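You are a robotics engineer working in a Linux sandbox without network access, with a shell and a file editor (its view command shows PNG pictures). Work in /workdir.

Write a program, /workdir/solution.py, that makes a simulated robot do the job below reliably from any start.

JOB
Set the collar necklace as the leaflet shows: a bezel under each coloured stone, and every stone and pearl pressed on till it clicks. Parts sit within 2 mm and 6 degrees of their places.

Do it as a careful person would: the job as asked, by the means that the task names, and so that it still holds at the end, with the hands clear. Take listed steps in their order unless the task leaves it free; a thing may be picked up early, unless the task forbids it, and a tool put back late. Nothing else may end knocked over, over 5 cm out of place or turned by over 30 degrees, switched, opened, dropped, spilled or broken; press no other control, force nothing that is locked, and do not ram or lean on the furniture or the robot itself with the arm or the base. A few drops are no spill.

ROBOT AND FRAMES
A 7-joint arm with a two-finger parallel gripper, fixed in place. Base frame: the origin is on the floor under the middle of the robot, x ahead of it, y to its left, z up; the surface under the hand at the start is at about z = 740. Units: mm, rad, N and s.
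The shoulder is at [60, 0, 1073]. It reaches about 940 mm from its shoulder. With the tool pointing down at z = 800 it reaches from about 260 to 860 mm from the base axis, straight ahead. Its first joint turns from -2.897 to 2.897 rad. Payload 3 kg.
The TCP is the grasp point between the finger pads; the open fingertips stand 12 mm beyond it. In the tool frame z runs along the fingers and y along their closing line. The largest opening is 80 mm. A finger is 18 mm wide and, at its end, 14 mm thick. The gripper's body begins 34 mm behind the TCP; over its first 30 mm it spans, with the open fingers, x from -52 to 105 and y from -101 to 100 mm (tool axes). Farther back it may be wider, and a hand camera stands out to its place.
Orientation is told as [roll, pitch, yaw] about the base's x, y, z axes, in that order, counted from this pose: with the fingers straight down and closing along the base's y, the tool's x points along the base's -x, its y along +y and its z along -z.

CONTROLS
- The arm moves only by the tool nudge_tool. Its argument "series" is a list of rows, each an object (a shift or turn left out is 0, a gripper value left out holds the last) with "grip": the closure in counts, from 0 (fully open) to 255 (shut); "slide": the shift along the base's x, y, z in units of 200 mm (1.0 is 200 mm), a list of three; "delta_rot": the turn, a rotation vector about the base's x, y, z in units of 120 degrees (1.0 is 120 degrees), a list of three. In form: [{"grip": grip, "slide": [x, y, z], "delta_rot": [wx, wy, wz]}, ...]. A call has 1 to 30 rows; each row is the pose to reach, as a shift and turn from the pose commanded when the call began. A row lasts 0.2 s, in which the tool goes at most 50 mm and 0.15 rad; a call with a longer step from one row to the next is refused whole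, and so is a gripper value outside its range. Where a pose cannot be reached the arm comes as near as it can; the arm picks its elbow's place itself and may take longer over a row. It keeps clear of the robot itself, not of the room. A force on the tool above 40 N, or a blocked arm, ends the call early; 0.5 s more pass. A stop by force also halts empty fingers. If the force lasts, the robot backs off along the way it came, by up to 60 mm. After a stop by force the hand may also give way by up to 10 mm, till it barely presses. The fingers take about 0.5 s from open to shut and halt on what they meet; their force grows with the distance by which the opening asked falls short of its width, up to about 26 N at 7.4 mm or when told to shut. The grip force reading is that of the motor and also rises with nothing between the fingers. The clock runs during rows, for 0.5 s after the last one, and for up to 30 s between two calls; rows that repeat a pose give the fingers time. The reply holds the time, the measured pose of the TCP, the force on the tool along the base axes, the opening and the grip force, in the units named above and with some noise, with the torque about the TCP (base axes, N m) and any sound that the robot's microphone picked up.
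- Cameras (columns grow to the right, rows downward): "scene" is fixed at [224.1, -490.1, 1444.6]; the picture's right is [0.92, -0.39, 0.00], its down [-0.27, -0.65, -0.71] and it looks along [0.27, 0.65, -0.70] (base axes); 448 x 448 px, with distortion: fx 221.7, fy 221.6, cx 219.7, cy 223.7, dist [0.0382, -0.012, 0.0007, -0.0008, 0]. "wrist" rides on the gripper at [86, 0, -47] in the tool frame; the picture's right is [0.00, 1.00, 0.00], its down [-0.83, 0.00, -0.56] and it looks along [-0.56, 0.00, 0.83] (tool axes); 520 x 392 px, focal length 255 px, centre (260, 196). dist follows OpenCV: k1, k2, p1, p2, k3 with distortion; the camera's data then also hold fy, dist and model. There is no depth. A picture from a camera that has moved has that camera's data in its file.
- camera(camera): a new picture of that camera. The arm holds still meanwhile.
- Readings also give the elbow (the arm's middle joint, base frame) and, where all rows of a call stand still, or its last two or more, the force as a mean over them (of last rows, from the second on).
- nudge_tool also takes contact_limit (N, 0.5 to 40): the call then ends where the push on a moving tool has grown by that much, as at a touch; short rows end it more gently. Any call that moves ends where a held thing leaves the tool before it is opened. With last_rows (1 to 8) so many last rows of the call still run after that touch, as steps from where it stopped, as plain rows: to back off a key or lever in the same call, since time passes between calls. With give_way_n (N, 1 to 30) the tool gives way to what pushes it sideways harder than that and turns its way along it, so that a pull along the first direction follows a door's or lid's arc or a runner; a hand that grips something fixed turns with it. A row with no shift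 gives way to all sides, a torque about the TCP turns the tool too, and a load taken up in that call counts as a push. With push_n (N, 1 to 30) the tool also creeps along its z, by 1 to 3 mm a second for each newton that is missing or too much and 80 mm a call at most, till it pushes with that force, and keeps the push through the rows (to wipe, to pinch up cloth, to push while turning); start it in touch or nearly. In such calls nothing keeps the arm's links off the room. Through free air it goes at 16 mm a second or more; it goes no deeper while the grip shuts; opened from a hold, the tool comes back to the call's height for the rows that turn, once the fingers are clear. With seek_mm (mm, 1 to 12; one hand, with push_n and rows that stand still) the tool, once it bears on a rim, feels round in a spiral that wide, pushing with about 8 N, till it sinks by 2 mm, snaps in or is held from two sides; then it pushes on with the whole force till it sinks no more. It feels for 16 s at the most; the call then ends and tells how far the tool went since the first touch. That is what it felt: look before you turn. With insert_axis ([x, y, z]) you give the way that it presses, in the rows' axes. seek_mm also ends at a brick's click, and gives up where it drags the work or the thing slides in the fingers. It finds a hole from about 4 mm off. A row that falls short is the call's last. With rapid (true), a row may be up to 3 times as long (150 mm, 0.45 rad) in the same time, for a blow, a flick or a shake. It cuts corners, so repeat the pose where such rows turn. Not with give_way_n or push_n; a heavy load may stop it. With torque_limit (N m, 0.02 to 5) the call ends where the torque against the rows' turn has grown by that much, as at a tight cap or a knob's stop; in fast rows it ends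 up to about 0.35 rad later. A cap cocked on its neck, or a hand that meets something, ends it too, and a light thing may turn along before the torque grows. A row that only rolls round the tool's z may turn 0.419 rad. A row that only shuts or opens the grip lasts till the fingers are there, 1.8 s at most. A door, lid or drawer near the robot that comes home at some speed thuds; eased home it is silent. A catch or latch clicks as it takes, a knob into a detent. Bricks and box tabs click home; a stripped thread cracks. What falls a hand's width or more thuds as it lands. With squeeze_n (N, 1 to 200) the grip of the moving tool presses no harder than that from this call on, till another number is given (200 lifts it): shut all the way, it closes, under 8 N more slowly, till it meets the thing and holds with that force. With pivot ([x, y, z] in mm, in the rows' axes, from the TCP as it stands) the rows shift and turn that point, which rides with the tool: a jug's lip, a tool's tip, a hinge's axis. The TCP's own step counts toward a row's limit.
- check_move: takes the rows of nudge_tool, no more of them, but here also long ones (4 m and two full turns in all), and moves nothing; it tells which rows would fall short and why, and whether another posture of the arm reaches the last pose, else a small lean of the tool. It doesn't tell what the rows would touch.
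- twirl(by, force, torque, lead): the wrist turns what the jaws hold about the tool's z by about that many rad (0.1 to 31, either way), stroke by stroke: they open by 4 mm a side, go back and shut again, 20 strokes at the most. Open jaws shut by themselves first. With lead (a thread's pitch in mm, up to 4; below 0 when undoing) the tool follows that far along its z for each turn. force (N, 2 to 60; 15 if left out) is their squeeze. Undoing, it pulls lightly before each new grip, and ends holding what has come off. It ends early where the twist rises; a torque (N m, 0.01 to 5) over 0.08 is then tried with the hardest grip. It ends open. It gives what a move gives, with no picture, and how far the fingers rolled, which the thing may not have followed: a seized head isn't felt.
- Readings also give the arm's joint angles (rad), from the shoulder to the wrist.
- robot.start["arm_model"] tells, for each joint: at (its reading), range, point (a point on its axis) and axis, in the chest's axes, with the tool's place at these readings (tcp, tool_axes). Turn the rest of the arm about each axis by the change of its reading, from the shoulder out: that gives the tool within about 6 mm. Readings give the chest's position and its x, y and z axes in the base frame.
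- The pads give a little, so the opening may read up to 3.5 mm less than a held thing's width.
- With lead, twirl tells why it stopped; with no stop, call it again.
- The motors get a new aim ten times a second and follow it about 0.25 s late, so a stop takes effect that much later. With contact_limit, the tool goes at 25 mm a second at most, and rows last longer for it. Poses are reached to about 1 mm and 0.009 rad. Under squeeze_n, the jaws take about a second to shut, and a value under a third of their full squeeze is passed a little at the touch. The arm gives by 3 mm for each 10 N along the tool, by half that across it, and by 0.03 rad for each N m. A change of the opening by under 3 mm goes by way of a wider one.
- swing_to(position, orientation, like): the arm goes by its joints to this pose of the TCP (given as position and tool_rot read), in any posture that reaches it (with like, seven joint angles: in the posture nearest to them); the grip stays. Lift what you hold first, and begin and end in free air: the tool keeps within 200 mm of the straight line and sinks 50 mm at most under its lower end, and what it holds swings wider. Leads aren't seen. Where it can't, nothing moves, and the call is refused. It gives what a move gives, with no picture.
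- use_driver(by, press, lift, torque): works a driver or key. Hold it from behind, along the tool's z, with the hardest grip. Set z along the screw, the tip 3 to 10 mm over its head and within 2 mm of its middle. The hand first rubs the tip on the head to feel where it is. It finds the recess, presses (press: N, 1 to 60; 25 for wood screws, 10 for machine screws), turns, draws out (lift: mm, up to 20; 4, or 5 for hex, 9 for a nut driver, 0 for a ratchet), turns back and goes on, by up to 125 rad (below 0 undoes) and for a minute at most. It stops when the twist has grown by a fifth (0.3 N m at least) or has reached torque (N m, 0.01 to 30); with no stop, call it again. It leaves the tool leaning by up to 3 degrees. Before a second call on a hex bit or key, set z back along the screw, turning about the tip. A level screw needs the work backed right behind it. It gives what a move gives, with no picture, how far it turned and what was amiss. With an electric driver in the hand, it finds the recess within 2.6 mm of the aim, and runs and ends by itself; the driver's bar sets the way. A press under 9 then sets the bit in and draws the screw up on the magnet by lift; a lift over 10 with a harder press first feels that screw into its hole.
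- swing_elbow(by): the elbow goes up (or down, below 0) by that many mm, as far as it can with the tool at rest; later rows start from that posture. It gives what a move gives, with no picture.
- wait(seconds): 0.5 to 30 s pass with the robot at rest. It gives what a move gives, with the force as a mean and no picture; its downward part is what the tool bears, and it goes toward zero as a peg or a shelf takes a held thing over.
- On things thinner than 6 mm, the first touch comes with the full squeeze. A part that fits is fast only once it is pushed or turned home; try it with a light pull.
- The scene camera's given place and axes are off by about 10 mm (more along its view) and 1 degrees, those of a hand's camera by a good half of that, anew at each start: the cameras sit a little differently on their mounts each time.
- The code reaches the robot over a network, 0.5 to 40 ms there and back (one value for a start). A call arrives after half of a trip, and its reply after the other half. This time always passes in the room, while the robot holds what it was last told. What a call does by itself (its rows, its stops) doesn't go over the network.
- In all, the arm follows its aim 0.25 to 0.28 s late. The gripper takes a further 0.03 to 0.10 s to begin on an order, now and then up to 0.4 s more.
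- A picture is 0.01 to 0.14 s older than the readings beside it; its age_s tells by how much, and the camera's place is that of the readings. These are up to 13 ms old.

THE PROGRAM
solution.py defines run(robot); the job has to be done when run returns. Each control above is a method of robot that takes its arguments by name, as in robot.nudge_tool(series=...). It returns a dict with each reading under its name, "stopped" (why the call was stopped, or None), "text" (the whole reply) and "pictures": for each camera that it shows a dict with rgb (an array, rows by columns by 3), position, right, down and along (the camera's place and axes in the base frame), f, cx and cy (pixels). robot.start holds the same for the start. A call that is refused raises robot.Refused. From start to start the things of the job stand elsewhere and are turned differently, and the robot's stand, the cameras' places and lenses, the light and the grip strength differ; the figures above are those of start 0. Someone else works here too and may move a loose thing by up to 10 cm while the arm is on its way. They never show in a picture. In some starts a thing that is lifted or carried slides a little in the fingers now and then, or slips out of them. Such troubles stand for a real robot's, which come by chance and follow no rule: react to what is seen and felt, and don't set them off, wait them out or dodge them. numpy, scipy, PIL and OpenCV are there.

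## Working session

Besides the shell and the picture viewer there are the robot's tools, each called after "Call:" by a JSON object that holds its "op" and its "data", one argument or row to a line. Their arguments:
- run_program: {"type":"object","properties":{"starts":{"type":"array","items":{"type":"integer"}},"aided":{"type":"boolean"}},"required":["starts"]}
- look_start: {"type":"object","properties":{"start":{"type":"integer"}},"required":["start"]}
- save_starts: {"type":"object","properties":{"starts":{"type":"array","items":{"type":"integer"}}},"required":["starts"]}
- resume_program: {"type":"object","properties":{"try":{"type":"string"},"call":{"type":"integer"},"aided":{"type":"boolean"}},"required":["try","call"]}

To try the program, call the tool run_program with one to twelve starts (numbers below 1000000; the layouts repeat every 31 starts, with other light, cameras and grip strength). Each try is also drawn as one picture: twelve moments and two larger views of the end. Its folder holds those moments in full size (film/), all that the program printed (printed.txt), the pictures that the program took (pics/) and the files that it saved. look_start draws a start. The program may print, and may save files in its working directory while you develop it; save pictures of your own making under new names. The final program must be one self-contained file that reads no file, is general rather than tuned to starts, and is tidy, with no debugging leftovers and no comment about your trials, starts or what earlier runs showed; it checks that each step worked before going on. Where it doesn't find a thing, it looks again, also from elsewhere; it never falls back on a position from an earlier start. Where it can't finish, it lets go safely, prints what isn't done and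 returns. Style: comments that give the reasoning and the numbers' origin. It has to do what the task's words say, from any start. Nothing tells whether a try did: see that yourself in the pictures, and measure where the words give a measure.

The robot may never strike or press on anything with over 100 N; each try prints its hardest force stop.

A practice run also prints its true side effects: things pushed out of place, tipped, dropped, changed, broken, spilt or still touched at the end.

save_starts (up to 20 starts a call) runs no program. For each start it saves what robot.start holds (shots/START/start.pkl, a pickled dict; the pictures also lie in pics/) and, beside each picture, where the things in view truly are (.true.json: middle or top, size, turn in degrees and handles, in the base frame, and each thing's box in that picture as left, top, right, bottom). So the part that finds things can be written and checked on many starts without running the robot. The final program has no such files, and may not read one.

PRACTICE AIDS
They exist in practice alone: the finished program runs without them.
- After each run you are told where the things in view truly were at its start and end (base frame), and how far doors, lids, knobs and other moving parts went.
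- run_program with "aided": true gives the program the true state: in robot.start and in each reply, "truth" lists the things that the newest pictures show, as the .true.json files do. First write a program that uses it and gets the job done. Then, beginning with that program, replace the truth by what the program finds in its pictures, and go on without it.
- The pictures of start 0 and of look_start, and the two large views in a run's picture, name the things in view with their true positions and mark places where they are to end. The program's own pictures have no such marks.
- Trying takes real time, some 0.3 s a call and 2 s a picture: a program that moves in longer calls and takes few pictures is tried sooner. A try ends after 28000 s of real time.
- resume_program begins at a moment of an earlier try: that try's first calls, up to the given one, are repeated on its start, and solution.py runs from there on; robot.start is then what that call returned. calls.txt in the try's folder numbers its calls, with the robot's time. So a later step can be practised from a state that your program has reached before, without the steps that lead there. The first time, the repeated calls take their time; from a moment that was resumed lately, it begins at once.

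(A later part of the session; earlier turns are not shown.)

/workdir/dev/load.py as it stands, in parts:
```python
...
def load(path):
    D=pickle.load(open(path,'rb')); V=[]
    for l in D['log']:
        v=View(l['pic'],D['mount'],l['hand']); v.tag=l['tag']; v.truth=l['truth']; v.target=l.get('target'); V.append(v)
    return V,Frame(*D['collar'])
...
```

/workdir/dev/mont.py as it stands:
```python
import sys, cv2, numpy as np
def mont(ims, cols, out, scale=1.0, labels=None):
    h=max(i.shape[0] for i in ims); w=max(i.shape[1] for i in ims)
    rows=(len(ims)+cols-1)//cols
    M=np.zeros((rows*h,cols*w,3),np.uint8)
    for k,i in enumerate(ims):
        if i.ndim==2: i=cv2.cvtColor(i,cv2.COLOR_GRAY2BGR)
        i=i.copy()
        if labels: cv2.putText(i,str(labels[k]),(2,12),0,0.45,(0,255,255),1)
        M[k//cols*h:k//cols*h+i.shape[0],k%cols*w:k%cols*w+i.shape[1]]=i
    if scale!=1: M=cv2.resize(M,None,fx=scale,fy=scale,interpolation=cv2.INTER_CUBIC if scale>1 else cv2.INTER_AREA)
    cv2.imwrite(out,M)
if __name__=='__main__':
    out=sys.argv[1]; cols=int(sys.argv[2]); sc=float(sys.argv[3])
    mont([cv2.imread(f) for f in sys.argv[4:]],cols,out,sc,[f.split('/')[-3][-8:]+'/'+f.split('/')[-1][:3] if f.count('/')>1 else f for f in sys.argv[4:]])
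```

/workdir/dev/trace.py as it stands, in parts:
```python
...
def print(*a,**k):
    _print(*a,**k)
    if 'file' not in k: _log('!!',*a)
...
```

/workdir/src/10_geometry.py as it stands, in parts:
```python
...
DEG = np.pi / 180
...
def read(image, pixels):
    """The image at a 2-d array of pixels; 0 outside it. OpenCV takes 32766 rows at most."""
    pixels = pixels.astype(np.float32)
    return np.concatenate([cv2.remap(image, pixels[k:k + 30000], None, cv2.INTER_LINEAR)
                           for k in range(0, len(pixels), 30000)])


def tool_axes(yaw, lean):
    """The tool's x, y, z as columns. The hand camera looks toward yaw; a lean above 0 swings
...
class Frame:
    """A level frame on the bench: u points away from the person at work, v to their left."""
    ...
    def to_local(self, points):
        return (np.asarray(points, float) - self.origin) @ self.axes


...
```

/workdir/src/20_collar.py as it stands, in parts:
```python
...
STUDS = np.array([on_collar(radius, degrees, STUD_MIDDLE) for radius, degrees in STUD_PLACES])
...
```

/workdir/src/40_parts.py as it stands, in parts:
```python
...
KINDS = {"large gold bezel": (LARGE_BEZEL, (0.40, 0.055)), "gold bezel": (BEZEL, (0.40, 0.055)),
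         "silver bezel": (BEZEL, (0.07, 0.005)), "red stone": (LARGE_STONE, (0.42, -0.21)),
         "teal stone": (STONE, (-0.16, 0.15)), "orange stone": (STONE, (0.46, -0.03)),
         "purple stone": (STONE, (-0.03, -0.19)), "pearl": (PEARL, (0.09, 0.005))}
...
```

```bash
cd /workdir; cat src/80_*.py; cat dev/trace.py
```

```text
# ---------------------------------------------------------------------------------------------
# The job
# ---------------------------------------------------------------------------------------------

# From this far over a part the open fingers clear the block, and the camera sees the part past them.
HOVER = 48.0
TRIES = 12


class Job(Workplace):
    def __init__(self, arm):
        super().__init__(arm)
        self.failures = []

    def failed_yaws(self, part):
        return [yaw for centre, yaw in self.failures if part.covers(centre)]

    def on_block(self, part):
        return part.foot[2] - self.collar.origin[2] > BOARD_TOP + 3

    def of_kind(self, kind):
        return [part for part in self.loose if part.kind == kind]

    def search(self, kind):
        """For a kind that is missing: a close look at the finds of which there are too many, since one
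        may have been misjudged from afar, and then at the whole bench."""
        wanted = [step[0] for step in STEPS if step not in self.done]
        for part in [part for part in self.loose if len(self.of_kind(part.kind)) > wanted.count(part.kind)][:5]:
            self.inspect(part.centre, 150, 32, self.on_block(part))
            if self.of_kind(kind):
                return
        self.survey(self.find_collar_again())

    def locate(self, kind):
        """(part, close views of it): a sure and near one of that kind, checked to be still there."""
        if not self.of_kind(kind):
            self.search(kind)
        if not self.of_kind(kind):
            raise Trouble("none was found")
        chosen = min(self.of_kind(kind), key=lambda part: np.linalg.norm(part.centre - self.arm.position) / 1000
                     - 3 * min(part.score, 0.5) + len(self.failed_yaws(part)))
        views = self.inspect(chosen.centre, 150, 48, self.on_block(chosen))
        for part in self.of_kind(kind):
            if views and np.linalg.norm(part.centre - chosen.centre) < 20:
                return part, views
        self.failures.append((chosen.centre, np.nan))
        raise Trouble("it is not where it was seen", near=chosen.centre)

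    def study(self, part, views):
        """The part as fitted to the views. The last of them must still show it."""
        self.loose.remove(part)
        views = [view for view in views if views_of([view], self.ground, part.centre, 8)][-3:]
        seen = identify(views, part.centre, 4, self.ground) if views else None
        if not seen or seen.shows_in(views[-1]) < 0.12:
            self.failures.append((part.centre, np.nan))
            raise Trouble("it is no longer there", near=part.centre)
        self.loose.append(seen)
        return seen

    def plan_for(self, part):
        """(room, pose, opening, width). If other parts leave no room for the fingers, the nearest is moved."""
        room = self.room(without=part)
        plan = plan_grasp(self.arm, room, part, self.failed_yaws(part))
        if plan:
            return room, *plan
        self.failures.append((part.centre, np.nan))
        raise Crowded(part)

    def hover(self, part):
        """A list with the view from over the planned grasp, or from elsewhere if the block hides the part."""
        room, pose, _, _ = self.plan_for(part)
        if self.go(pose.shifted(HOVER * UP), room, 80, rest=2):
            views = views_of([self.arm.look()], self.ground, part.centre, 8)
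            if views:
                return views
        return self.see(part.centre, 140, 40)

    def pick(self, part, views):
        arm = self.arm
        views = views + self.hover(part)
        part = self.study(part, views)
        if part.tilt > 50 * DEG and not part.shape.is_bezel:
            # Only a look along its axis tells the socket's end from the dome's.
            along = np.arctan2(part.axis[1], part.axis[0])
            part = self.study(part, views + self.see(part.centre, 130, 55, [along, along + np.pi]))
        room, pose, opening, width = self.plan_for(part)
        over = pose.shifted((part.shape.height + 4) * UP)
        self.failures.append((part.centre, pose.yaw))
        if not self.go(over, self.room(), opening):
            raise Trouble("the arm doesn't get there")
        arm.trim(over.position, 0.5)
        # A touch at the very end is only the ground, which the fingertips were to pass by 1 mm.
        self.move(arm.aim.shifted(pose.position - arm.position), step=4, contact_limit=4)
        if arm.reading["stopped"] and arm.position[2] > pose.position[2] + 1.5:
            raise Trouble("the fingers met something on the way down")
        self.move(opening=0, rest=1)
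        self.loose.remove(part)
        if not width - 4 < arm.opening < width + 2:
            self.move(opening=opening)
            raise Trouble(f"the fingers shut to {arm.opening:.0f} mm, not {width:.0f}", near=part.centre)
        self.failures.pop()
        # The pads bring the part to the middle between them.
        offset = (part.centre - arm.position) @ arm.axes * [1, 0, 1]
        self.hold = Hold(part.kind, offset, part.axis @ arm.axes, width)

    def let_go(self):
        opening, self.hold = self.hold.width + RELEASE_GAP * 2, None
        self.move(opening=opening)
        self.travel(self.arm.aim.shifted(HOVER * UP), rest=2)

    def set_down(self):
        """Stands the held part on a free spot, to be taken up again with a better grip."""
        kind, room = self.hold.kind, self.room()
        plan = plan_set_down(self.arm, room, self.hold)
        if not plan or not self.go(plan[0].shifted(12 * UP), room):
            raise Trouble("there is no way to set it down")
        pose, foot = plan
        self.move(self.arm.aim.shifted(pose.position - self.arm.position), step=3, contact_limit=3)
        self.loose.append(Part(kind, foot, score=1.0))
        self.let_go()

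    def check_over(self, stud):
        """One picture from over the stud tells how the part sits in the fingers now, and where the collar is."""
        view = self.arm.look()
        seen, score = fit_held(view, self.hold)
        slid = abs(seen.offset[0] - self.hold.offset[0])
        if score > 0.2 and (slid > 3 or seen.axis @ self.hold.axis < np.cos(12 * DEG)):
            self.hold = seen
            raise Trouble("the part has shifted in the fingers")
        near = np.flatnonzero(np.linalg.norm(STUDS - STUDS[stud], axis=1) < 70)
        score, collar = fit_collar(view, self.collar, self.landmarks(near), 4, 0.2, [0])
        if score < 0.12:
            raise CollarMoved()
        self.collar = collar

    def press(self, seat):
        """Lowers the held part on to its stud; True if a bezel is down on the plate or another part has clicked."""
        arm, clicks = self.arm, self.arm.clicks
        home = self.hold.position_for(seat.foot, arm.axes)

        def is_home():
            # On top of the post a bezel would be 8 mm high, on its flange 2 mm.
            return arm.position[2] - home[2] < 4.5 if seat.shape.is_bezel else arm.clicks > clicks

        over = home + (self.collar.origin[2] + STUD_TOP + 2.5 - seat.foot[2]) * UP
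        if self.move(arm.aim.shifted(over - arm.position), step=5, contact_limit=4):
            arm.trim(over, 0.35)
        # The snap takes about 3 N. The arm gives by 3 mm for 10 N, so it is aimed that much too deep.
        self.move(arm.aim.shifted((home[2] - 3 - arm.position[2]) * UP), step=2.5, contact_limit=9)
        if not is_home():
            self.move(rest=3, push_n=10, seek_mm=3, insert_axis=[0, 0, -1])
        return is_home()

    def is_set(self, step, views):
        seat = self.seat(*step)
        seen = refined(seat, views, (0.6, 3), (0.25, 1.5))
        return seen.score > 0.2 and np.linalg.norm(seen.centre - seat.centre) < 2 and seen.tilt < 8 * DEG

    def set_on(self, stud):
        step, room = (self.hold.kind, stud), self.room()
        plan = plan_release(self.arm, room, self.hold, self.seat(*step).foot, [self.hold.upright_lean], 1.0)
        if not plan:
            raise Trouble("this grip leaves no room at the stud")
        for _ in range(2):
            # From here the camera sees the stud under the part.
            if not self.go(plan[1].shifted(28 * UP), room, rest=2):
                raise Trouble("the arm doesn't get to the stud")
            self.check_over(stud)
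            if self.press(self.seat(*step)):
                break
        else:
            raise Trouble("it doesn't go on")
        seat = self.seat(*step)
        self.done.append(step)
        self.let_go()
        # A click is proof enough. A bezel is only laid on, so it is looked at, twice if in doubt.
        if seat.shape.is_bezel:
            views = [self.arm.look()]
            if not self.is_set(step, views) and not self.is_set(step, views + self.see(seat.centre, 150, 12)):
                self.done.remove(step)
                raise Trouble("it doesn't lie flat on the plate", near=seat.centre)

    def attempt(self, kind, stud):
        try:
            self.pick(*self.locate(kind))
        except Crowded as crowded:
            others = [part for part in self.loose if 0 < np.linalg.norm(part.centre - crowded.part.centre) < 110]
            if not others:
                raise
            nearest = min(others, key=lambda part: np.linalg.norm(part.centre - crowded.part.centre))
            self.pick(nearest, self.see(nearest.centre, 150, 12))
            self.set_down()
        else:
            self.set_on(stud) if self.hold.is_true else self.set_down()

    def recover(self, trouble):
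        """Gets the hand clear and empty, and looks for what may have moved."""
        self.move(self.arm.aim.at_height(max(self.arm.position[2], self.collar.origin[2] + 75)))
        if self.hold:
            self.set_down()
        if isinstance(trouble, CollarMoved):
            self.survey(self.find_collar_again())
        elif trouble.near is not None:
            # Someone may have moved it by 100 mm, and what falls may roll as far.
            self.inspect(np.r_[trouble.near[:2], self.collar.origin[2]], 260, 128, on_block=True)

    def next_step(self, tries):
        """The first step still to do. A stone waits for its bezel, which couldn't go on after it."""
        for k, step in enumerate(STEPS):
            under = [other for other in STEPS[:k] if other[1] == step[1]]
            if step not in self.done and tries[step] < TRIES and all(other in self.done for other in under):
                return step

    def work(self):
        views = self.calibrate()
        self.survey([views[0], views[3]])
        tries, trouble = dict.fromkeys(STEPS, 0), None
        while step := self.next_step(tries):
            tries[step] += 1
            try:
                if trouble:
                    self.recover(trouble)
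                trouble = None
                self.attempt(*step)
            except (Trouble, self.arm.robot.Refused) as error:
                print(f"{step[0]} for stud {step[1]}: {error}")
                trouble = error if isinstance(error, Trouble) else Trouble("refused")
        if trouble:
            self.recover(trouble)

    def finish(self):
        """Leaves the hand empty and clear, and says what a last look finds amiss."""
        if self.hold:
            self.move(self.arm.aim.at_height(self.collar.origin[2]), step=4, contact_limit=3)
            self.let_go()
        views = self.see(self.collar.to_base([-85, 0, PLATE_TOP]), 190, 15) if self.ground else []
        self.move(self.arm.aim.at_height(max(self.arm.position[2], SAFE_Z)))
        for step in STEPS:
            uppermost = [other for other in self.done if other[1] == step[1]][-1:] == [step]
            if step not in self.done:
                print(f"Not done: {step[0]} on stud {step[1]}.")
            elif views and uppermost and not self.is_set(step, views):
                print(f"The last look doesn't confirm the {step[0]} on stud {step[1]}.")
        print(f"{len(self.done)} of {len(STEPS)} parts are set.")


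def run(robot):
    job = Job(Arm(robot))
    for phase in (job.work, job.finish):
        try:
            phase()
        except (Trouble, robot.Refused) as error:
            print(f"Can't go on: {error}")


# ---- development tracing ----
import pickle, time, traceback, functools
_L=open('log.txt','w',buffering=1); _S=dict(job=None,n=0,views=[],truth=[],all={})
np.set_printoptions(suppress=True,linewidth=200,legacy='1.25')
def _t(): return _S['job'].arm.reading.get('t',0) if _S['job'] else 0
def _log(*a): print(f"[{_S['n']:4d} {_t():6.1f}]",*a,file=_L)
def _loc(p):
    J=_S['job']; return (J.collar.to_local(p) if J.collar else np.array(p)).round(1).tolist()
def _isp(t): return 'snap' in t['name'] or 'bezel' in t['name']
def _near(p):
    T=[t for t in _S['truth'] if _isp(t)]
    if not T: return ''
    t=min(T,key=lambda t:np.linalg.norm(np.array(t['centre'])-p)); d=np.array(t['centre'])-p
    return f"TRUE {t['name']} d={d.round(1).tolist()} tilt={t['tilt']} z={t['foot_top_z']}"
def _p(p): return f"{p.kind} {_loc(p.centre)} tilt {p.tilt/DEG:.0f} sc {p.score:.2f} {_near(p.centre)}"
def _pose(P): return f"{_loc(P.position)} yaw {(P.yaw-_S['job'].collar.yaw)/DEG:.0f} lean {P.lean/DEG:.0f}"
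def _h(h): return f"off {h.offset.round(1).tolist()} axis {h.axis.round(2).tolist()} true={h.is_true}"
class _Robot:
    def __init__(s,r): s._r=r; s.start=r.start; s.Refused=r.Refused
    def __getattr__(s,k):
        def f(**kw):
            r=getattr(s._r,k)(**kw); _S['n']+=1
            if r.get('truth') is not None: _S['truth']=r['truth']
            o={a:b for a,b in kw.items() if a!='series'}
            if k=='nudge_tool' and (r['stopped'] or o or r.get('heard')):
                _log('   call',o,'pos',_loc(r['position']),'F',r['wrist_force'],'w',r['grip_width'],r['grasp_force'],'heard',r.get('heard'),'|',str(r['stopped'])[:150].replace('the force on the tool changed by as much as was asked; the commanded pose now lies on the row\'s line, as far along as the tool got','CONTACT'))
            if k=='camera': _S['pic']=r['pictures']['wrist']
            return r
        return f
def _wrap(owner,name,before=None,after=None):
    g=globals(); f=g[name] if owner is None else getattr(owner,name)
    def w(*a,**k):
        if before: before(*a,**k)
        t0=time.process_time(); r=f(*a,**k); _S['dt']=time.process_time()-t0
        if after: after(r,*a,**k)
        return r
    if owner is None: g[name]=w
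    else: setattr(owner,name,w)
def _look(v,arm):
    J=_S['job']; v.n=_S['n']; p=dict(_S['pic']); p['rgb']=cv2.imencode('.png',v.rgb)[1]
    _S['views'].append(dict(n=_S['n'],pic=p,hand=v.hand,truth=_S['truth'],mount=arm.mount.copy(),by=[f.name for f in traceback.extract_stack() if f.name not in('w','_look')][-4:],
        collar=J.collar and np.r_[J.collar.origin,J.collar.yaw],done=list(J.done),hold=J.hold and (J.hold.kind,J.hold.offset,J.hold.axis,J.hold.width)))
_wrap(Arm,'look',after=_look)
def _called(r,arm,poses,o):
    _S.setdefault('calls',[]).append(dict(n=_S['n'],t=_t(),aim=arm.aim.position,yaw=arm.aim.yaw,lean=arm.aim.lean,pos=arm.position,axes=arm.axes,rows=np.array([p.position for p in poses]),o=o,stopped=arm.reading['stopped'],q=arm.reading['joint angles'],by=[f.name for f in traceback.extract_stack() if f.name not in('w','_called','move','travel')][-2:]))
    e=np.linalg.norm(arm.position-arm.aim.position)
    if e>6 and not o: _log('   OFF AIM',round(e,1),_loc(arm.position),arm.reading['joint angles'])
_wrap(Arm,'call',after=_called)
_wrap(Job,'__init__',after=lambda r,s,a:_S.update(job=s))
_wrap(Job,'calibrate',after=lambda r,s:_log('calibrated',s.arm.mount[:3].round(1),s.collar.origin.round(2),round(s.collar.yaw/DEG,2)))
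_wrap(None,'find_leaflet',after=lambda r,*a:_log('leaflet',_loc(r[0].origin),round(r[1],2)))
_wrap(None,'find_board',after=lambda r,*a:_log('board',_loc(r[0].origin),round(r[1],2)))
_wrap(None,'fixed_things',after=lambda r,c,b,l:_S.update(frames=[np.r_[f.origin,f.yaw] for f in b+[l]]))
def _surveyed(r,s,v):
    _log('survey',len(s.loose),'cpu',round(_S['dt']))
    keep=_S['truth']; _S['truth']=list({tuple(t['centre']):t for v in _S['views'][-12:] for t in v['truth']}.values())
    for p in sorted(s.loose,key=lambda p:p.kind): _log('    ',_p(p))
    _S['truth']=keep
_wrap(Job,'survey',after=_surveyed)
_wrap(Job,'attempt',before=lambda s,k,n:_log('==',k,n))
_wrap(Job,'inspect',after=lambda r,s,p,d,h,*b,**k:_log('  inspect',_loc(p),d,len(r),'cpu',round(_S['dt'],1),[(q.kind,round(q.score,2),round(q.tilt/DEG)) for q in s.loose if np.abs(q.centre-p).max()<h+16]))
_wrap(Job,'study',after=lambda r,s,p,v:_log('  study',_p(r),len(v)))
_wrap(None,'plan_grasp',after=lambda r,*a:_log('  grasp',r and (_pose(r[0]),round(r[1]-r[2],1))))
_wrap(Job,'pick',after=lambda r,s,*a:_log('  holds',s.arm.opening,_h(s.hold)))
def _held(r,v,h):
    pos,ax,_=v.hand; c=pos+ax@h.offset
    _log('  in hand',_h(r[0]),'sc',round(r[1],2),'slid',round(r[0].offset[0]-h.offset[0],1),'w',_S['job'].arm.opening,_near(c))
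_wrap(None,'fit_held',after=_held)
_wrap(None,'fit_collar',after=lambda r,v,c,*a:_log('  collar',round(r[0],2),c.to_local(r[1].origin).round(1)[:2],round((r[1].yaw-c.yaw)/DEG,2)))
_wrap(None,'plan_set_down',after=lambda r,*a:_log('  set down',r and _pose(r[0])))
def _pressed(r,s,seat):
    home=s.hold.position_for(seat.foot,s.arm.axes); _log('  pressed',r,'off',(s.arm.position-home).round(1).tolist(),_pose(s.arm.aim),_near(seat.centre))
_wrap(Job,'press',after=_pressed)
def _isset(r,s,step,views):
    seat=s.seat(*step); q=refined(seat,views,(0.6,3),(0.25,1.5)); _log('  is_set',r,step,(q.centre-seat.centre).round(1).tolist(),_p(q))
_wrap(Job,'is_set',after=_isset)
_print=print
def print(*a,**k):
    _print(*a,**k)
    if 'file' not in k: _log('!!',*a)
_run=run
def run(robot):
    t0=time.time()
    try: _run(_Robot(robot))
    except Exception: _log(traceback.format_exc()); _print(traceback.format_exc()[-600:])
    pickle.dump(dict(views=_S['views'],frames=_S.get('frames'),calls=_S.get('calls')),open('views.pkl','wb')); _print('wall',round(time.time()-t0),'sim',_t())
```

```bash
cd /workdir; for d in runs/011_*; do echo "== $d"; grep '!!' $d/log.txt | grep -v "last look" | cut -c1-150; done; cat dev/load.py dev/seg.sh
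```

```text
== runs/011_start0
[ 113  180.1] !! silver bezel for stud 0: the part has shifted in the fingers
[ 217  323.0] !! teal stone for stud 2: the arm doesn't get there
[ 413  614.0] !! 18 of 18 parts are set.
== runs/011_start1
[ 384  575.9] !! 18 of 18 parts are set.
== runs/011_start12
[  95  162.2] !! silver bezel for stud 0: it is no longer there
[ 102  173.0] !! silver bezel for stud 0: there is no room for the fingers
[ 164  256.8] !! silver bezel for stud 6: there is no room for the fingers
[ 411  597.1] !! orange stone for stud 1: the part slipped out of the fingers
[ 551  834.4] !! pearl for stud 9: the arm doesn't get there
[ 572  864.2] !! pearl for stud 10: it is not where it was seen
[ 577  877.9] !! pearl for stud 10: it is not where it was seen
[ 582  890.4] !! pearl for stud 10: it is not where it was seen
[ 607  923.8] !! Not done: silver bezel on stud 6.
[ 607  923.8] !! Not done: purple stone on stud 6.
[ 607  923.8] !! 16 of 18 parts are set.
== runs/011_start14
[ 115  179.3] !! silver bezel for stud 2: it is no longer there
[ 295  442.0] !! orange stone for stud 5: it doesn't go on
[ 442  656.6] !! 18 of 18 parts are set.
== runs/011_start15
[ 236  355.6] !! red stone for stud 3: the arm doesn't get to the stud
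[ 508  765.5] !! pearl for stud 10: there is no room for the fingers
[ 556  835.5] !! 18 of 18 parts are set.
== runs/011_start2
[ 298  457.3] !! purple stone for stud 6: this grip leaves no room at the stud
[ 413  611.3] !! 18 of 18 parts are set.
== runs/011_start3
[  76  128.4] !! gold bezel for stud 5: it is not where it was seen
[  95  161.1] !! gold bezel for stud 5: it is not where it was seen
[ 163  254.5] !! silver bezel for stud 4: the part has shifted in the fingers
[ 480  726.0] !! 18 of 18 parts are set.
== runs/011_start4
[ 294  434.7] !! purple stone for stud 6: the part slipped out of the fingers
[ 347  551.1] !! purple stone for stud 6: it doesn't go on
[ 461  708.2] !! 18 of 18 parts are set.
== runs/011_start5
[  84  139.5] !! gold bezel for stud 5: the fingers shut to 36 mm, not 28
[ 479  730.9] !! 18 of 18 parts are set.
== runs/011_start6
[  80  136.6] !! gold bezel for stud 5: the part has shifted in the fingers
[ 289  443.7] !! orange stone for stud 5: the part has shifted in the fingers
[ 430  653.4] !! pearl for stud 10: the part slipped out of the fingers
[ 483  756.7] !! 18 of 18 parts are set.
== runs/011_start8
[  84  148.6] !! gold bezel for stud 5: it is not where it was seen
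[ 126  248.8] !! gold bezel for stud 5: it is not where it was seen
[ 169  350.6] !! gold bezel for stud 5: it is not where it was seen
[ 212  453.9] !! gold bezel for stud 5: it is not where it was seen
[ 254  555.1] !! gold bezel for stud 5: it is not where it was seen
[ 297  653.7] !! gold bezel for stud 5: it is not where it was seen
[ 340  756.8] !! gold bezel for stud 5: it is not where it was seen
[ 382  858.0] !! gold bezel for stud 5: it is not where it was seen
[ 425  958.4] !! gold bezel for stud 5: it is not where it was seen
[ 468 1058.3] !! gold bezel for stud 5: it is not where it was seen
[ 510 1153.0] !! gold bezel for stud 5: it is not where it was seen
[ 553 1252.9] !! gold bezel for stud 5: it is not where it was seen
[ 638 1369.1] !! silver bezel for stud 6: the part slipped out of the fingers
[ 848 1662.0] !! Not done: gold bezel on stud 5.
[ 848 1662.0] !! Not done: orange stone on stud 5.
[ 848 1662.0] !! 16 of 18 parts are set.
== runs/011_start9
[ 375  550.5] !! 18 of 18 parts are set.
import os,pickle,glob,time,sys
sys.path.insert(0,'/workdir/dev')
from mont import mont
for _f in sorted(glob.glob('/workdir/src/*.py')): exec(compile(open(_f).read(),_f,'exec'))
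np.set_printoptions(suppress=True,linewidth=170)
def load(path):
    D=pickle.load(open(path,'rb')); V=[]
    for l in D['log']:
        v=View(l['pic'],D['mount'],l['hand']); v.tag=l['tag']; v.truth=l['truth']; v.target=l.get('target'); V.append(v)
    return V,Frame(*D['collar'])
def bgr(v): return np.ascontiguousarray(v.rgb[:,:,::-1])
def data(s):
    p,mount,c=pickle.load(open('/workdir/dev/'+os.environ.get('CAL','cal.pkl'),'rb'))[s]
    V,_=load('/workdir/'+p)
    for v in V: v.set_mount(mount)
    return V,Frame(*c)
STARTS=(0,1,2,3,4,5,6,7,8,9,12,14,15)
def true_parts(V):
    P={}
    for v in V:
        for t in v.truth:
            if 'snap' in t['name'] or 'bezel' in t['name']: P[tuple(t['centre'])]=t
    return list(P.values())
def run_views(d):
    D=pickle.load(open(f'/workdir/runs/{d}/views.pkl','rb')); V={}
    for l in D['views']:
        p=dict(l['pic']); p['rgb']=cv2.imdecode(p['rgb'],1); v=View(p,l['mount'],l['hand']); v.__dict__.update({k:l[k] for k in ('n','truth','by','done','hold','mount')}); v.collar=None if l['collar'] is None else Frame(*l['collar']); V[l['n']]=v
    F=[Frame(*f) for f in D['frames']]; C=[v.collar for v in V.values() if 'survey' in v.by][-1]
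    return V,fixed_things(C,F[:-1],F[-1]),D['calls']
def crop(v,c,half=45,k=3): return cv2.resize(cv2.getRectSubPix(bgr(v),(2*half,2*half),tuple(map(float,v.project(np.array(c,float))))),None,fx=k,fy=k,interpolation=cv2.INTER_CUBIC)
#!/bin/bash
# seg.sh run from to
awk -v a=$2 -v b=$3 '{n=substr($0,2,4)+0} n>=a && n<=b' /workdir/runs/$1/log.txt | sed -e "s/{'contact_limit': \([0-9]*\)}/cl\1/" -e "s/{'push_n'[^}]*}/SEEK/" -e 's/ heard None//' -e 's/| None//' -e 's/stopped in row/row/' -e 's/, /,/g' -e 's/^\[ *\([0-9]*\) *[0-9.]*\]/\1/' | cut -c1-${4:-190}
```

```bash
cd /workdir; grep -h 'pressed' runs/011_*/log.txt | sed 's/^\[[^]]*\] *//' | cut -c1-175 | awk '{print}' | head -40; grep -h 'OFF AIM' runs/011_*/log.txt | wc -l;  grep 'OFF AIM' runs/011_*/log.txt | cut -c1-200 | head -40
```

```text
pressed True off [0.1, 0.0, -0.8] [-112.5, 0.4, 39.9] yaw 0 lean 0 TRUE large bezel d=[-0.3, 0.2, 0.3] tilt=0 z=[766.0, 774.0]
pressed True off [0.4, -0.0, -0.8] [-80.8, -76.3, 40.4] yaw 0 lean -0 TRUE bezel d=[0.4, -0.2, 0.3] tilt=0 z=[766.0, 774.0]
pressed True off [-0.2, -0.2, -0.1] [-81.7, 75.5, 37.9] yaw 0 lean 0 TRUE bezel d=[0.2, 0.1, 0.3] tilt=0 z=[766.0, 774.0]
pressed True off [0.7, 0.5, 0.8] [-47.1, -101.9, 42.3] yaw -60 lean 0 TRUE bezel d=[0.3, 0.6, 1.3] tilt=5 z=[766.0, 776.0]
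pressed True off [0.6, 0.2, 1.6] [-104.0, -43.8, 42.3] yaw -90 lean -0 TRUE bezel d=[-0.0, 1.1, 2.3] tilt=0 z=[768.0, 775.0]
pressed True off [0.3, 0.2, -0.0] [-103.3, 42.5, 40.7] yaw -80 lean -0 TRUE bezel d=[-0.3, 0.8, 1.3] tilt=1 z=[767.0, 775.0]
pressed True off [0.3, 0.5, 2.3] [-48.8, 99.3, 42.8] yaw 50 lean 3 TRUE bezel d=[0.5, 0.6, 2.3] tilt=2 z=[767.0, 776.0]
pressed True off [-1.6, -0.9, -0.3] [-114.0, 0.5, 47.3] yaw 0 lean 1 TRUE large snap stone d=[-1.1, -0.6, 0.7] tilt=1 z=[769.0, 788.0]
pressed True off [-0.4, -0.2, -1.3] [-105.0, -40.2, 47.4] yaw -40 lean 1 TRUE snap stone d=[-0.4, -0.7, 0.2] tilt=1 z=[769.0, 787.0]
pressed True off [-0.3, -0.5, 0.4] [-104.3, 40.9, 48.8] yaw 30 lean 0 TRUE snap stone d=[-0.9, -1.0, 0.2] tilt=2 z=[769.0, 787.0]
pressed True off [-0.1, -0.5, 0.8] [-82.8, -76.4, 48.5] yaw -10 lean 1 TRUE snap stone d=[-0.2, -0.2, 0.2] tilt=1 z=[769.0, 787.0]
pressed True off [-0.4, -0.2, 0.7] [-80.1, 76.2, 47.3] yaw 0 lean -0 TRUE snap stone d=[-1.2, -0.5, 0.2] tilt=2 z=[769.0, 787.0]
pressed True off [-0.5, -0.9, 0.7] [-49.1, -101.1, 47.7] yaw 6 lean 0 TRUE snap stone d=[-0.5, -1.0, 0.2] tilt=3 z=[769.0, 787.0]
pressed True off [-0.3, -0.2, -0.6] [-49.7, 100.9, 47.2] yaw -0 lean 1 TRUE snap stone d=[-1.1, -1.0, 0.2] tilt=2 z=[769.0, 787.0]
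pressed True off [0.3, 0.4, 0.1] [-48.5, -64.4, 45.5] yaw 50 lean -0 TRUE snap pearl d=[0.8, 0.0, 0.2] tilt=2 z=[769.0, 783.0]
pressed True off [-0.2, -0.3, -0.5] [-75.6, -23.4, 43.0] yaw -0 lean 0 TRUE snap pearl d=[-0.3, -0.0, 0.2] tilt=0 z=[769.0, 782.0]
pressed True off [-0.9, -1.0, 0.1] [-77.1, 23.4, 45.8] yaw 9 lean 1 TRUE snap pearl d=[-0.4, -0.8, 0.2] tilt=0 z=[769.0, 783.0]
pressed True off [-0.2, -0.0, -0.2] [-47.1, 64.1, 45.1] yaw -50 lean -0 TRUE bezel d=[-33.0, -15.4, -5.8] tilt=0 z=[766.0, 773.0]
pressed True off [0.1, -0.6, 0.4] [-112.0, -0.4, 40.5] yaw -40 lean -0 TRUE large bezel d=[-1.0, 0.1, 0.8] tilt=0 z=[766.0, 774.0]
pressed True off [-0.3, -0.8, 1.6] [-81.2, -76.3, 42.0] yaw -0 lean -0 TRUE bezel d=[-0.2, -0.3, 1.8] tilt=5 z=[766.0, 776.0]
pressed True off [-0.4, 0.1, -0.0] [-81.7, 76.4, 40.9] yaw -15 lean -2 TRUE bezel d=[-0.8, -0.5, 0.8] tilt=0 z=[766.0, 774.0]
pressed True off [-0.0, -0.4, 1.7] [-48.0, -100.3, 41.7] yaw -52 lean -0 TRUE bezel d=[-0.2, 0.1, 1.8] tilt=4 z=[766.0, 776.0]
pressed True off [0.4, -0.2, 1.7] [-103.9, -40.9, 41.4] yaw 80 lean -0 TRUE bezel d=[0.1, -0.4, 1.8] tilt=1 z=[767.0, 775.0]
pressed True off [0.4, -0.3, 1.9] [-103.5, 40.6, 42.5] yaw -80 lean -0 TRUE bezel d=[0.6, 0.8, 1.8] tilt=1 z=[767.0, 776.0]
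pressed True off [-0.1, -0.6, 0.2] [-48.5, 100.1, 40.0] yaw 45 lean 0 TRUE bezel d=[-0.6, -0.9, 0.8] tilt=0 z=[766.0, 774.0]
pressed True off [-1.4, -0.9, -0.1] [-113.8, -0.9, 47.9] yaw 0 lean 0 TRUE large snap stone d=[-1.2, -1.3, 1.3] tilt=0 z=[769.0, 788.0]
pressed True off [-0.8, -0.9, 0.0] [-104.9, -41.8, 48.3] yaw -34 lean 1 TRUE snap stone d=[-0.9, -1.2, 0.8] tilt=2 z=[769.0, 787.0]
pressed True off [-0.5, -0.4, 0.1] [-104.5, 40.5, 47.6] yaw 40 lean 0 TRUE snap stone d=[-0.6, -0.2, 0.8] tilt=1 z=[769.0, 787.0]
pressed True off [-1.2, -0.2, 0.2] [-82.8, -76.5, 47.7] yaw -45 lean -0 TRUE snap stone d=[-0.6, -0.3, 0.8] tilt=2 z=[769.0, 787.0]
pressed True off [-0.0, -0.3, 0.1] [-82.9, 75.6, 47.8] yaw 10 lean 6 TRUE snap stone d=[-1.0, -0.3, 0.8] tilt=2 z=[769.0, 787.0]
pressed True off [-1.2, 0.1, 1.3] [-49.1, -100.9, 49.0] yaw -42 lean 0 TRUE snap stone d=[-1.4, -0.7, 0.8] tilt=1 z=[769.0, 787.0]
pressed True off [0.0, -0.4, 0.5] [-49.1, 99.8, 48.0] yaw 30 lean 1 TRUE snap stone d=[-1.0, -0.7, 0.8] tilt=2 z=[769.0, 787.0]
pressed True off [0.2, -0.9, 0.3] [-48.3, -66.9, 44.7] yaw 54 lean -5 TRUE snap pearl d=[-0.0, -1.4, 0.8] tilt=1 z=[769.0, 783.0]
pressed True off [-0.2, -1.1, -0.2] [-78.0, -23.2, 43.8] yaw -0 lean -0 TRUE snap pearl d=[-0.6, -0.9, 0.8] tilt=2 z=[769.0, 783.0]
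pressed True off [-0.3, -0.8, -0.0] [-76.7, 23.1, 44.6] yaw -0 lean -0 TRUE bezel d=[-28.4, 16.4, -5.2] tilt=0 z=[766.0, 773.0]
pressed True off [-0.5, -0.4, 0.2] [-47.0, 63.5, 44.0] yaw -50 lean -0 TRUE bezel d=[-1.3, 36.4, -5.2] tilt=0 z=[766.0, 773.0]
pressed True off [0.0, 0.1, 0.3] [-111.5, 1.0, 40.4] yaw -37 lean 2 TRUE large bezel d=[-0.5, 0.4, 0.9] tilt=3 z=[766.0, 775.0]
pressed True off [-0.5, -0.1, -0.6] [-82.6, -75.1, 37.1] yaw 7 lean 2 TRUE bezel d=[-0.6, -0.5, 0.9] tilt=1 z=[766.0, 774.0]
pressed True off [0.2, -0.1, 0.3] [-82.3, 76.5, 37.0] yaw 30 lean 0 TRUE bezel d=[0.7, -0.1, 0.9] tilt=1 z=[766.0, 774.0]
pressed True off [1.4, -0.3, 2.0] [-46.7, -102.1, 41.6] yaw -50 lean 0 TRUE bezel d=[0.6, -0.5, 1.9] tilt=1 z=[767.0, 776.0]
15
runs/011_start0/log.txt:[  25   39.2]    OFF AIM 6.6 [124.8, -5.2, 193.4] [0.742, 0.529, 0.143, 1.691, -0.087, 0.929, 0.124]
runs/011_start0/log.txt:[ 217  323.0]    OFF AIM 6.3 [-9.4, -402.6, 46.1] [0.237, 0.705, -0.019, 1.827, 0.021, 0.604, -0.586]
runs/011_start12/log.txt:[ 289  426.7]    OFF AIM 6.3 [89.2, -192.5, 107.7] [0.857, 0.764, -0.321, 1.571, 0.293, 0.852, -0.361]
runs/011_start12/log.txt:[ 413  600.3]    OFF AIM 8.6 [-46.9, 29.4, 208.9] [1.239, 0.194, -0.302, 2.169, 0.084, 0.785, 0.089]
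runs/011_start12/log.txt:[ 414  601.5]    OFF AIM 8.3 [-68.5, 29.1, 204.6] [1.244, 0.143, -0.3, 2.251, 0.065, 0.752, 0.108]
runs/011_start12/log.txt:[ 415  602.8]    OFF AIM 7.6 [-48.1, 38.8, 207.5] [1.215, 0.194, -0.262, 2.169, 0.075, 0.784, -0.15]
runs/011_start12/log.txt:[ 551  834.4]    OFF AIM 6.3 [-158.9, 261.3, 27.0] [1.175, 0.557, 0.199, 2.229, -0.379, 0.353, 0.909]
runs/011_start15/log.txt:[ 236  355.6]    OFF AIM 7.0 [-109.4, 1.6, 81.4] [0.555, 0.435, 0.318, 2.238, -0.281, 0.504, 0.304]
runs/011_start15/log.txt:[ 262  398.2]    OFF AIM 7.4 [65.2, 203.2, 118.4] [0.932, 0.955, 0.314, 1.187, -0.295, 1.047, 0.483]
runs/011_start2/log.txt:[  91  150.9]    OFF AIM 6.9 [-173.4, -165.6, 65.7] [0.731, 0.264, -0.164, 2.599, 0.171, 0.267, -0.377]
runs/011_start5/log.txt:[  83  137.8]    OFF AIM 7.9 [72.8, -331.0, 26.1] [0.194, 1.267, 0.354, 0.874, -0.457, 1.023, -1.808]
runs/011_start5/log.txt:[  84  139.5]    OFF AIM 8.6 [72.8, -331.1, 26.8] [0.192, 1.262, 0.354, 0.881, -0.457, 1.019, -1.808]
runs/011_start6/log.txt:[  29   43.5]    OFF AIM 7.1 [53.0, -406.1, 178.0] [0.312, 0.731, 0.173, 1.361, -0.187, 1.225, -0.269]
runs/011_start6/log.txt:[ 436  670.0]    OFF AIM 7.2 [-67.6, 6.4, 178.9] [0.78, 0.401, 0.3, 1.908, -0.024, 1.183, 0.29]
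runs/011_start6/log.txt:[ 452  689.0]    OFF AIM 6.0 [41.2, -178.4, 179.1] [0.552, 0.546, 0.262, 1.686, -0.25, 1.089, -0.401]
```

```bash
cd /workdir; cat > dev/final.py <<'EOF'
exec(open('/workdir/dev/load.py').read())
import sys
for d in sys.argv[1:]:
    D=pickle.load(open(f'/workdir/runs/{d}/views.pkl','rb'))
    last={}
    for l in D['views']:
        if l['collar'] is None or not l['truth']: continue
        C=Frame(*l['collar'])
        for t in l['truth']:
            if not('snap' in t['name'] or 'bezel' in t['name']): continue
            p=C.to_local(t['centre']); k=np.linalg.norm(STUDS[:,:2]-p[:2],axis=1); s=k.argmin()
            isb='bezel' in t['name']
            if k[s]<6 and p[2]<45 and any(st[1]==s and KINDS[st[0]][0].is_bezel==isb for st in l['done']):
                last.setdefault((int(s),isb),[]).append((l['n'],t['tilt'],t['foot_top_z'][0],round(k[s],1)))
    print(d)
    print('  bez',[ (s,'%d>%d'%(v[0][1],v[-1][1]),'%d>%d'%(v[0][2]-700,v[-1][2]-700),v[-1][3]) for (s,b),v in sorted(last.items()) if b])
    print('  snp',[ (s,v[-1][1],int(v[-1][2]-700),v[-1][3]) for (s,b),v in sorted(last.items()) if not b])
EOF
python3 dev/final.py $(ls runs | grep ^011) | sed "s/np.float64//g; s/'//g; s/, /,/g"; ls runs/011_start0; tail -30 runs/011_start0/printed.txt
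```

```text
011_start0
  bez [(0,0>0,66>66,(0.7)),(1,0>0,66>66,(0.5)),(2,0>0,66>66,(0.7)),(3,0>0,66>66,(1.1)),(4,0>0,66>66,(1.2)),(5,0>0,66>66,(1.0)),(6,0>0,66>66,(1.4))]
  snp [(0,0,69,(1.5)),(1,0,69,(1.5)),(2,0,69,(1.7)),(3,0,69,(2.0)),(4,0,69,(1.2)),(5,0,69,(1.4)),(6,0,69,(1.4)),(7,0,69,(1.1)),(8,0,69,(1.4))]
011_start1
  bez [(0,0>0,66>66,(0.8)),(1,0>0,66>66,(0.3)),(2,0>0,66>66,(0.8)),(3,0>0,66>66,(0.8)),(4,0>0,66>66,(0.6)),(5,0>0,66>66,(1.0)),(6,0>0,66>66,(0.4))]
  snp [(0,0,69,(0.6)),(1,0,69,(0.8)),(2,0,69,(0.6)),(3,0,69,(0.8)),(4,0,69,(1.6)),(5,0,69,(1.0)),(6,0,69,(1.7)),(7,0,69,(0.2)),(8,0,69,(0.2)),(9,0,69,(1.5))]
011_start12
  bez [(0,0>0,66>66,(1.3)),(1,0>0,66>66,(0.4)),(2,0>0,66>66,(0.1)),(3,0>0,66>66,(0.7)),(4,0>0,66>66,(0.5)),(5,0>0,66>66,(0.4))]
  snp [(0,0,69,(0.5)),(1,0,69,(0.4)),(2,0,69,(0.1)),(3,0,69,(0.7)),(4,0,69,(0.7)),(5,0,69,(0.4)),(7,0,69,(0.6)),(8,0,69,(0.9)),(9,0,69,(0.3)),(10,0,69,(0.3))]
011_start14
  bez [(0,0>0,66>66,(1.2)),(1,0>0,66>66,(1.4)),(2,0>0,66>66,(1.3)),(3,0>0,66>66,(0.6)),(4,0>0,66>66,(0.8)),(5,0>0,66>66,(1.7)),(6,0>0,66>66,(2.1))]
  snp [(0,0,69,(1.2)),(1,0,69,(0.4)),(2,0,69,(0.6)),(3,0,69,(0.6)),(4,0,69,(0.8)),(5,0,69,(0.8)),(6,0,69,(1.1)),(7,0,69,(0.8)),(9,0,69,(0.8)),(10,0,69,(1.5))]
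011_start15
  bez [(0,0>0,66>66,(1.6)),(1,0>0,66>66,(0.8)),(2,0>0,66>66,(1.0)),(3,0>0,66>66,(0.4)),(4,0>0,66>66,(0.7)),(5,0>0,66>66,(1.3)),(6,0>0,66>66,(0.5))]
  snp [(0,0,69,(0.6)),(1,0,69,(1.5)),(2,0,69,(0.9)),(3,0,69,(1.4)),(4,0,69,(1.7)),(5,0,69,(1.3)),(6,0,69,(1.5)),(7,0,69,(1.7)),(8,0,69,(1.8)),(10,0,69,(2.0))]
011_start2
  bez [(0,0>0,66>66,(0.9)),(1,0>0,66>66,(1.3)),(2,0>0,66>66,(1.0)),(3,0>0,66>66,(0.7)),(4,0>0,66>66,(0.2)),(5,0>0,66>66,(1.1)),(6,0>0,66>66,(0.4))]
  snp [(0,0,69,(0.2)),(1,0,69,(0.4)),(2,0,69,(0.0)),(3,0,69,(0.6)),(4,0,69,(0.9)),(5,0,69,(1.1)),(6,0,69,(1.5)),(8,0,69,(0.1)),(9,0,69,(0.1))]
011_start3
  bez [(0,0>0,66>66,(1.2)),(1,0>0,66>66,(1.0)),(2,0>0,66>66,(0.6)),(3,0>0,66>66,(0.5)),(4,0>0,66>66,(0.9)),(5,0>0,66>66,(0.2)),(6,0>0,66>66,(1.6))]
  snp [(0,0,69,(0.2)),(1,0,69,(1.0)),(2,0,69,(0.4)),(3,0,69,(0.5)),(4,0,69,(1.0)),(5,0,69,(1.0)),(6,0,69,(0.8)),(7,0,69,(0.5)),(9,0,69,(0.5)),(10,0,69,(1.1))]
011_start4
  bez [(0,0>0,66>66,(0.7)),(1,0>0,66>66,(1.2)),(2,0>0,66>66,(0.6)),(3,0>0,66>66,(0.6)),(4,0>0,66>66,(1.2)),(5,0>0,66>66,(1.9)),(6,0>0,66>66,(1.2))]
  snp [(0,0,69,(0.7)),(1,0,69,(1.2)),(2,0,69,(1.3)),(3,0,69,(1.4)),(4,0,69,(1.7)),(5,0,69,(1.4)),(6,0,69,(1.2)),(7,0,69,(0.8)),(8,0,69,(1.4)),(9,0,69,(1.1))]
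011_start5
  bez [(0,0>0,66>66,(0.5)),(1,0>0,66>66,(0.9)),(2,0>0,66>66,(0.7)),(3,0>0,66>66,(0.4)),(4,0>0,66>66,(0.3)),(5,0>0,66>66,(0.4)),(6,0>0,66>66,(0.8))]
  snp [(0,0,69,(0.6)),(1,0,69,(0.2)),(2,0,69,(0.4)),(3,0,69,(1.0)),(4,0,69,(1.0)),(5,0,69,(1.2)),(6,0,69,(1.4)),(7,0,69,(0.7)),(8,0,69,(0.4)),(9,0,69,(0.3))]
011_start6
  bez [(0,0>0,66>66,(2.4)),(1,0>0,66>66,(3.1)),(2,0>0,66>66,(3.3)),(3,0>0,66>66,(1.5)),(4,0>0,66>66,(2.4)),(5,0>0,66>66,(1.5)),(6,0>0,66>66,(1.3))]
  snp [(0,0,69,(2.4)),(1,0,69,(2.1)),(2,0,69,(2.3)),(3,0,69,(2.4)),(4,0,69,(2.4)),(5,0,69,(1.5)),(6,0,69,(1.3)),(7,0,69,(1.0)),(8,0,69,(1.9)),(9,0,69,(1.5)),(10,0,69,(2.0))]
011_start8
  bez [(0,0>0,66>66,(0.5)),(1,0>0,66>66,(0.1)),(2,0>0,66>66,(0.4)),(3,0>0,66>66,(1.1)),(4,0>0,66>66,(1.7)),(6,0>0,66>66,(1.2))]
  snp [(0,0,69,(0.9)),(1,0,69,(1.0)),(2,0,69,(0.7)),(3,0,69,(0.7)),(4,0,69,(1.3)),(6,0,69,(1.2)),(7,0,69,(0.4)),(8,0,69,(0.2))]
011_start9
  bez [(0,0>0,66>66,(1.7)),(1,0>0,66>66,(1.2)),(2,0>0,66>66,(0.8)),(3,0>0,66>66,(0.8)),(4,0>0,66>66,(0.2)),(5,0>0,66>66,(0.7)),(6,0>0,66>66,(1.4))]
  snp [(0,0,69,(0.8)),(1,0,69,(0.6)),(2,0,69,(0.3)),(3,0,69,(0.5)),(4,0,69,(0.8)),(5,0,69,(0.7)),(6,0,69,(0.9)),(8,0,69,(0.9)),(10,0,69,(0.5))]
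calls.txt
film
film.png
log.txt
pics
printed.txt
solution.py
views.pkl
silver bezel for stud 0: the part has shifted in the fingers
teal stone for stud 2: the arm doesn't get there
The last look doesn't confirm the teal stone on stud 4.
18 of 18 parts are set.
wall 1204 sim 614.0
```

```bash
cd /workdir; dev/seg.sh 011_start5 72 100 200; cat > /tmp/a.py <<'EOF'
exec(open('/workdir/dev/load.py').read())
def show(d,a,b):
    D=pickle.load(open(f'/workdir/runs/{d}/views.pkl','rb'))
    for c in D['calls']:
        if a<=c['n']<=b:
            e=Rotation.from_matrix(c['axes']@tool_axes(c['yaw'],c['lean']).T).as_rotvec()/DEG
            print(c['n'],round(c['t'],1),c['by'],'rows',len(c['rows']),'aim',c['aim'].round(1),'err',(c['pos']-c['aim']).round(1),e.round(1),c['o'],np.round(c['q'],2))
show('011_start5',74,86); print(); show('011_start0',212,220); print(); show('011_start12',411,418)
EOF
python3 /tmp/a.py
```

```text
73   is_set True ('gold bezel',1) [0.6,0.7,0.4] gold bezel [-80.8,-76.1,29.8] tilt 2 sc 0.72 TRUE bezel d=[-1.3,-0.4,0.6] tilt=0 z=[766.0,774.0]
73 == gold bezel 5
75   inspect [69.9,-331.9,7.6] 150 1 cpu 1.6 [('gold bezel',0.88,4),('pearl',0.27,88)]
75   grasp ('[69.7,-331.4,20.9] yaw 90 lean -3',8.0)
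77   study gold bezel [69.9,-331.4,7.6] tilt 19 sc 0.67 TRUE bezel d=[-0.5,-1.4,0.8] tilt=18 z=[739.0,756.0] 2
77   grasp ('[70.0,-330.7,19.5] yaw 89 lean -3',8.0)
82    call cl4 pos [70.7,-330.0,19.3] F [-0.5,0.9,1.8] w 35.8 0.0 
83    OFF AIM 7.9 [72.8,-331.0,26.1] [0.194,1.267,0.354,0.874,-0.457,1.023,-1.808]
84    OFF AIM 8.6 [72.8,-331.1,26.8] [0.192,1.262,0.354,0.881,-0.457,1.019,-1.808]
84 !! gold bezel for stud 5: the fingers shut to 36 mm,not 28
87   inspect [69.9,-331.4,0.0] 260 1 cpu 2.7 [('silver bezel',0.76,3),('purple stone',0.85,0),('gold bezel',0.7,10),('teal stone',0.73,1)]
87 == gold bezel 5
89   inspect [76.9,-333.4,11.7] 150 1 cpu 1.2 [('silver bezel',0.74,2),('gold bezel',0.67,9)]
89   grasp ('[76.5,-334.4,19.7] yaw 12 lean 5',8.0)
91   study gold bezel [77.6,-332.7,6.2] tilt 12 sc 0.74 TRUE bezel d=[-0.8,-0.9,1.2] tilt=13 z=[740.0,753.0] 2
91   grasp ('[77.1,-332.6,13.7] yaw -3 lean 5',8.0)
94    call cl4 pos [77.4,-332.7,14.4] F [-0.6,-0.1,0.2] w 35.8 0.1 
95   holds 27.5 off [0.5,0.0,8.0] axis [-0.29,-0.0,-0.96] true=False
95   set down [28.3,-324.8,20.2] yaw -3 lean 5
97    call cl3 pos [29.5,-325.5,22.0] F [-0.3,0.1,-0.5] w 27.5 21.9 
99 == gold bezel 5
74 126.2 ['see', 'go'] rows 13 aim [767.8 330.8 847.9] err [-1.  -0.7  0.5] [ 0.   0.2 -0.1] {} [ 0.22  1.08  0.39  1.   -0.38  1.12 -1.52]
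76 129.6 ['hover', 'go'] rows 4 aim [797.4 279.1 808.5] err [ 0.2 -0.4  1.3] [ 0.1 -0.1  0.1] {} [ 0.17  1.17  0.37  0.94 -0.45  1.07 -1.82]
78 133.1 ['pick', 'go'] rows 2 aim [797.1 279.8 770. ] err [ 0.3 -1.   0.9] [ 0.1 -0.1  0. ] {} [ 0.19  1.25  0.36  0.9  -0.46  1.03 -1.81]
79 133.8 ['pick', 'trim'] rows 1 aim [796.8 280.8 770. ] err [ 0.1 -1.6  0.6] [ 0.1 -0.1  0. ] {} [ 0.19  1.24  0.36  0.9  -0.46  1.03 -1.81]
80 134.6 ['pick', 'trim'] rows 1 aim [797.  281.4 770. ] err [-0.1 -0.7  0.3] [ 0.1 -0.1  0. ] {} [ 0.19  1.25  0.36  0.89 -0.46  1.03 -1.81]
81 135.3 ['pick', 'trim'] rows 1 aim [797.1 280.6 770. ] err [ 0.3 -1.5  1. ] [ 0.1 -0.1  0. ] {} [ 0.19  1.25  0.36  0.9  -0.46  1.03 -1.81]
82 136.4 ['attempt', 'pick'] rows 3 aim [796.8 281.3 758.2] err [ 0.3 -0.5  0.7] [ 0.1 -0.1  0. ] {'contact_limit': 4} [ 0.2   1.28  0.35  0.87 -0.46  1.03 -1.81]
83 137.8 ['attempt', 'pick'] rows 2 aim [796.8 281.3 758.2] err [2.5 0.3 7.5] [ 0.5 -0.8 -0. ] {} [ 0.19  1.27  0.35  0.87 -0.46  1.02 -1.81]
84 139.5 ['attempt', 'pick'] rows 1 aim [796.8 281.3 758.2] err [2.6 0.3 8.2] [ 0.6 -0.7 -0. ] {} [ 0.19  1.26  0.35  0.88 -0.46  1.02 -1.81]
85 140.4 ['work', 'recover'] rows 2 aim [796.8 281.3 814.6] err [-0.6 -0.3 -0.8] [-0.2 -0.   0. ] {} [ 0.18  1.16  0.37  0.95 -0.45  1.08 -1.8 ]
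86 142.6 ['see', 'go'] rows 6 aim [777.  314.7 948.7] err [-1.4  0.1  2. ] [-0.2 -0.1  0.2] {} [ 0.21  0.97  0.39  0.94 -0.34  1.29 -1.56]

212 313.1 ['set_on', 'let_go'] rows 3 aim [327.1 347.3 835.6] err [ 1.2 -0.7 -1.1] [-0.  0.  0.] {} [ 0.76  0.17  0.14  2.61 -0.07  0.35  0.16]
213 316.7 ['see', 'go'] rows 13 aim [732.8 185.7 849.9] err [ 0.5 -2.4  1.7] [ 0.2 -0.2 -0.2] {} [ 0.26  0.72  0.01  1.59 -0.01  0.83 -0.52]
215 319.8 ['hover', 'go'] rows 4 aim [690.1 141.4 807.4] err [-2.1 -2.5  2.4] [-0.1  0.2 -0.3] {} [ 0.23  0.65 -0.02  1.85  0.03  0.63 -0.6 ]
217 323.0 ['pick', 'go'] rows 2 aim [689.9 141.6 780.3] err [-1.3 -1.2  6.1] [-0.  -0.2 -0.3] {} [ 0.24  0.7  -0.02  1.83  0.02  0.6  -0.59]
218 323.9 ['work', 'recover'] rows 1 aim [689.9 141.6 815.3] err [-1.9 -0.2  4.3] [-0.1 -0.2 -0.2] {} [ 0.24  0.63 -0.02  1.85  0.02  0.65 -0.58]
219 328.2 ['see', 'go'] rows 17 aim [344.  662.3 855.7] err [-0.2  0.7 -1.5] [-0.2  0.2 -0.2] {} [ 1.09  0.79  0.1   1.46 -0.09  0.9   0.42]

411 597.1 ['set_on', 'go'] rows 12 aim [366.1 416.6 816. ] err [0. 0. 0.] [-0.  0.  0.] {} [ 1.22  0.39 -0.25  2.34  0.23  0.42 -0.01]
412 597.8 ['work', 'recover'] rows 1 aim [366.1 416.6 816. ] err [-4.5  3.5 -0.4] [0.  0.  0.3] {} [ 1.22  0.39 -0.25  2.34  0.23  0.42 -0.  ]
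413 600.3 ['see', 'go'] rows 6 aim [394.9 445.5 948.7] err [-6.7  5.4 -0.1] [0.2 0.1 0.3] {} [ 1.24  0.19 -0.3   2.17  0.08  0.78  0.09]
414 601.5 ['see', 'go'] rows 3 aim [379.3 429.8 943.8] err [-6.1  5.6  0.5] [0.2 0.  0.3] {} [ 1.24  0.14 -0.3   2.25  0.06  0.75  0.11]
415 602.8 ['see', 'go'] rows 4 aim [386.5 452.  948.7] err [-5.8  4.7 -1.5] [0.2 0.1 0.4] {} [ 1.22  0.19 -0.26  2.17  0.08  0.78 -0.15]
416 604.6 ['see', 'go'] rows 6 aim [401.4 437.1 948.7] err [-3.6  3.2 -0.6] [ 0.4 -0.   0.2] {} [ 1.3   0.19 -0.39  2.18  0.11  0.78  0.31]
418 613.2 ['see', 'go'] rows 10 aim [239.7 768.3 854.9] err [-4.9  2.4 -1.5] [ 0.3 -0.1  0.2] {} [ 1.42  1.09 -0.15  0.92  0.14  1.13  0.51]
```

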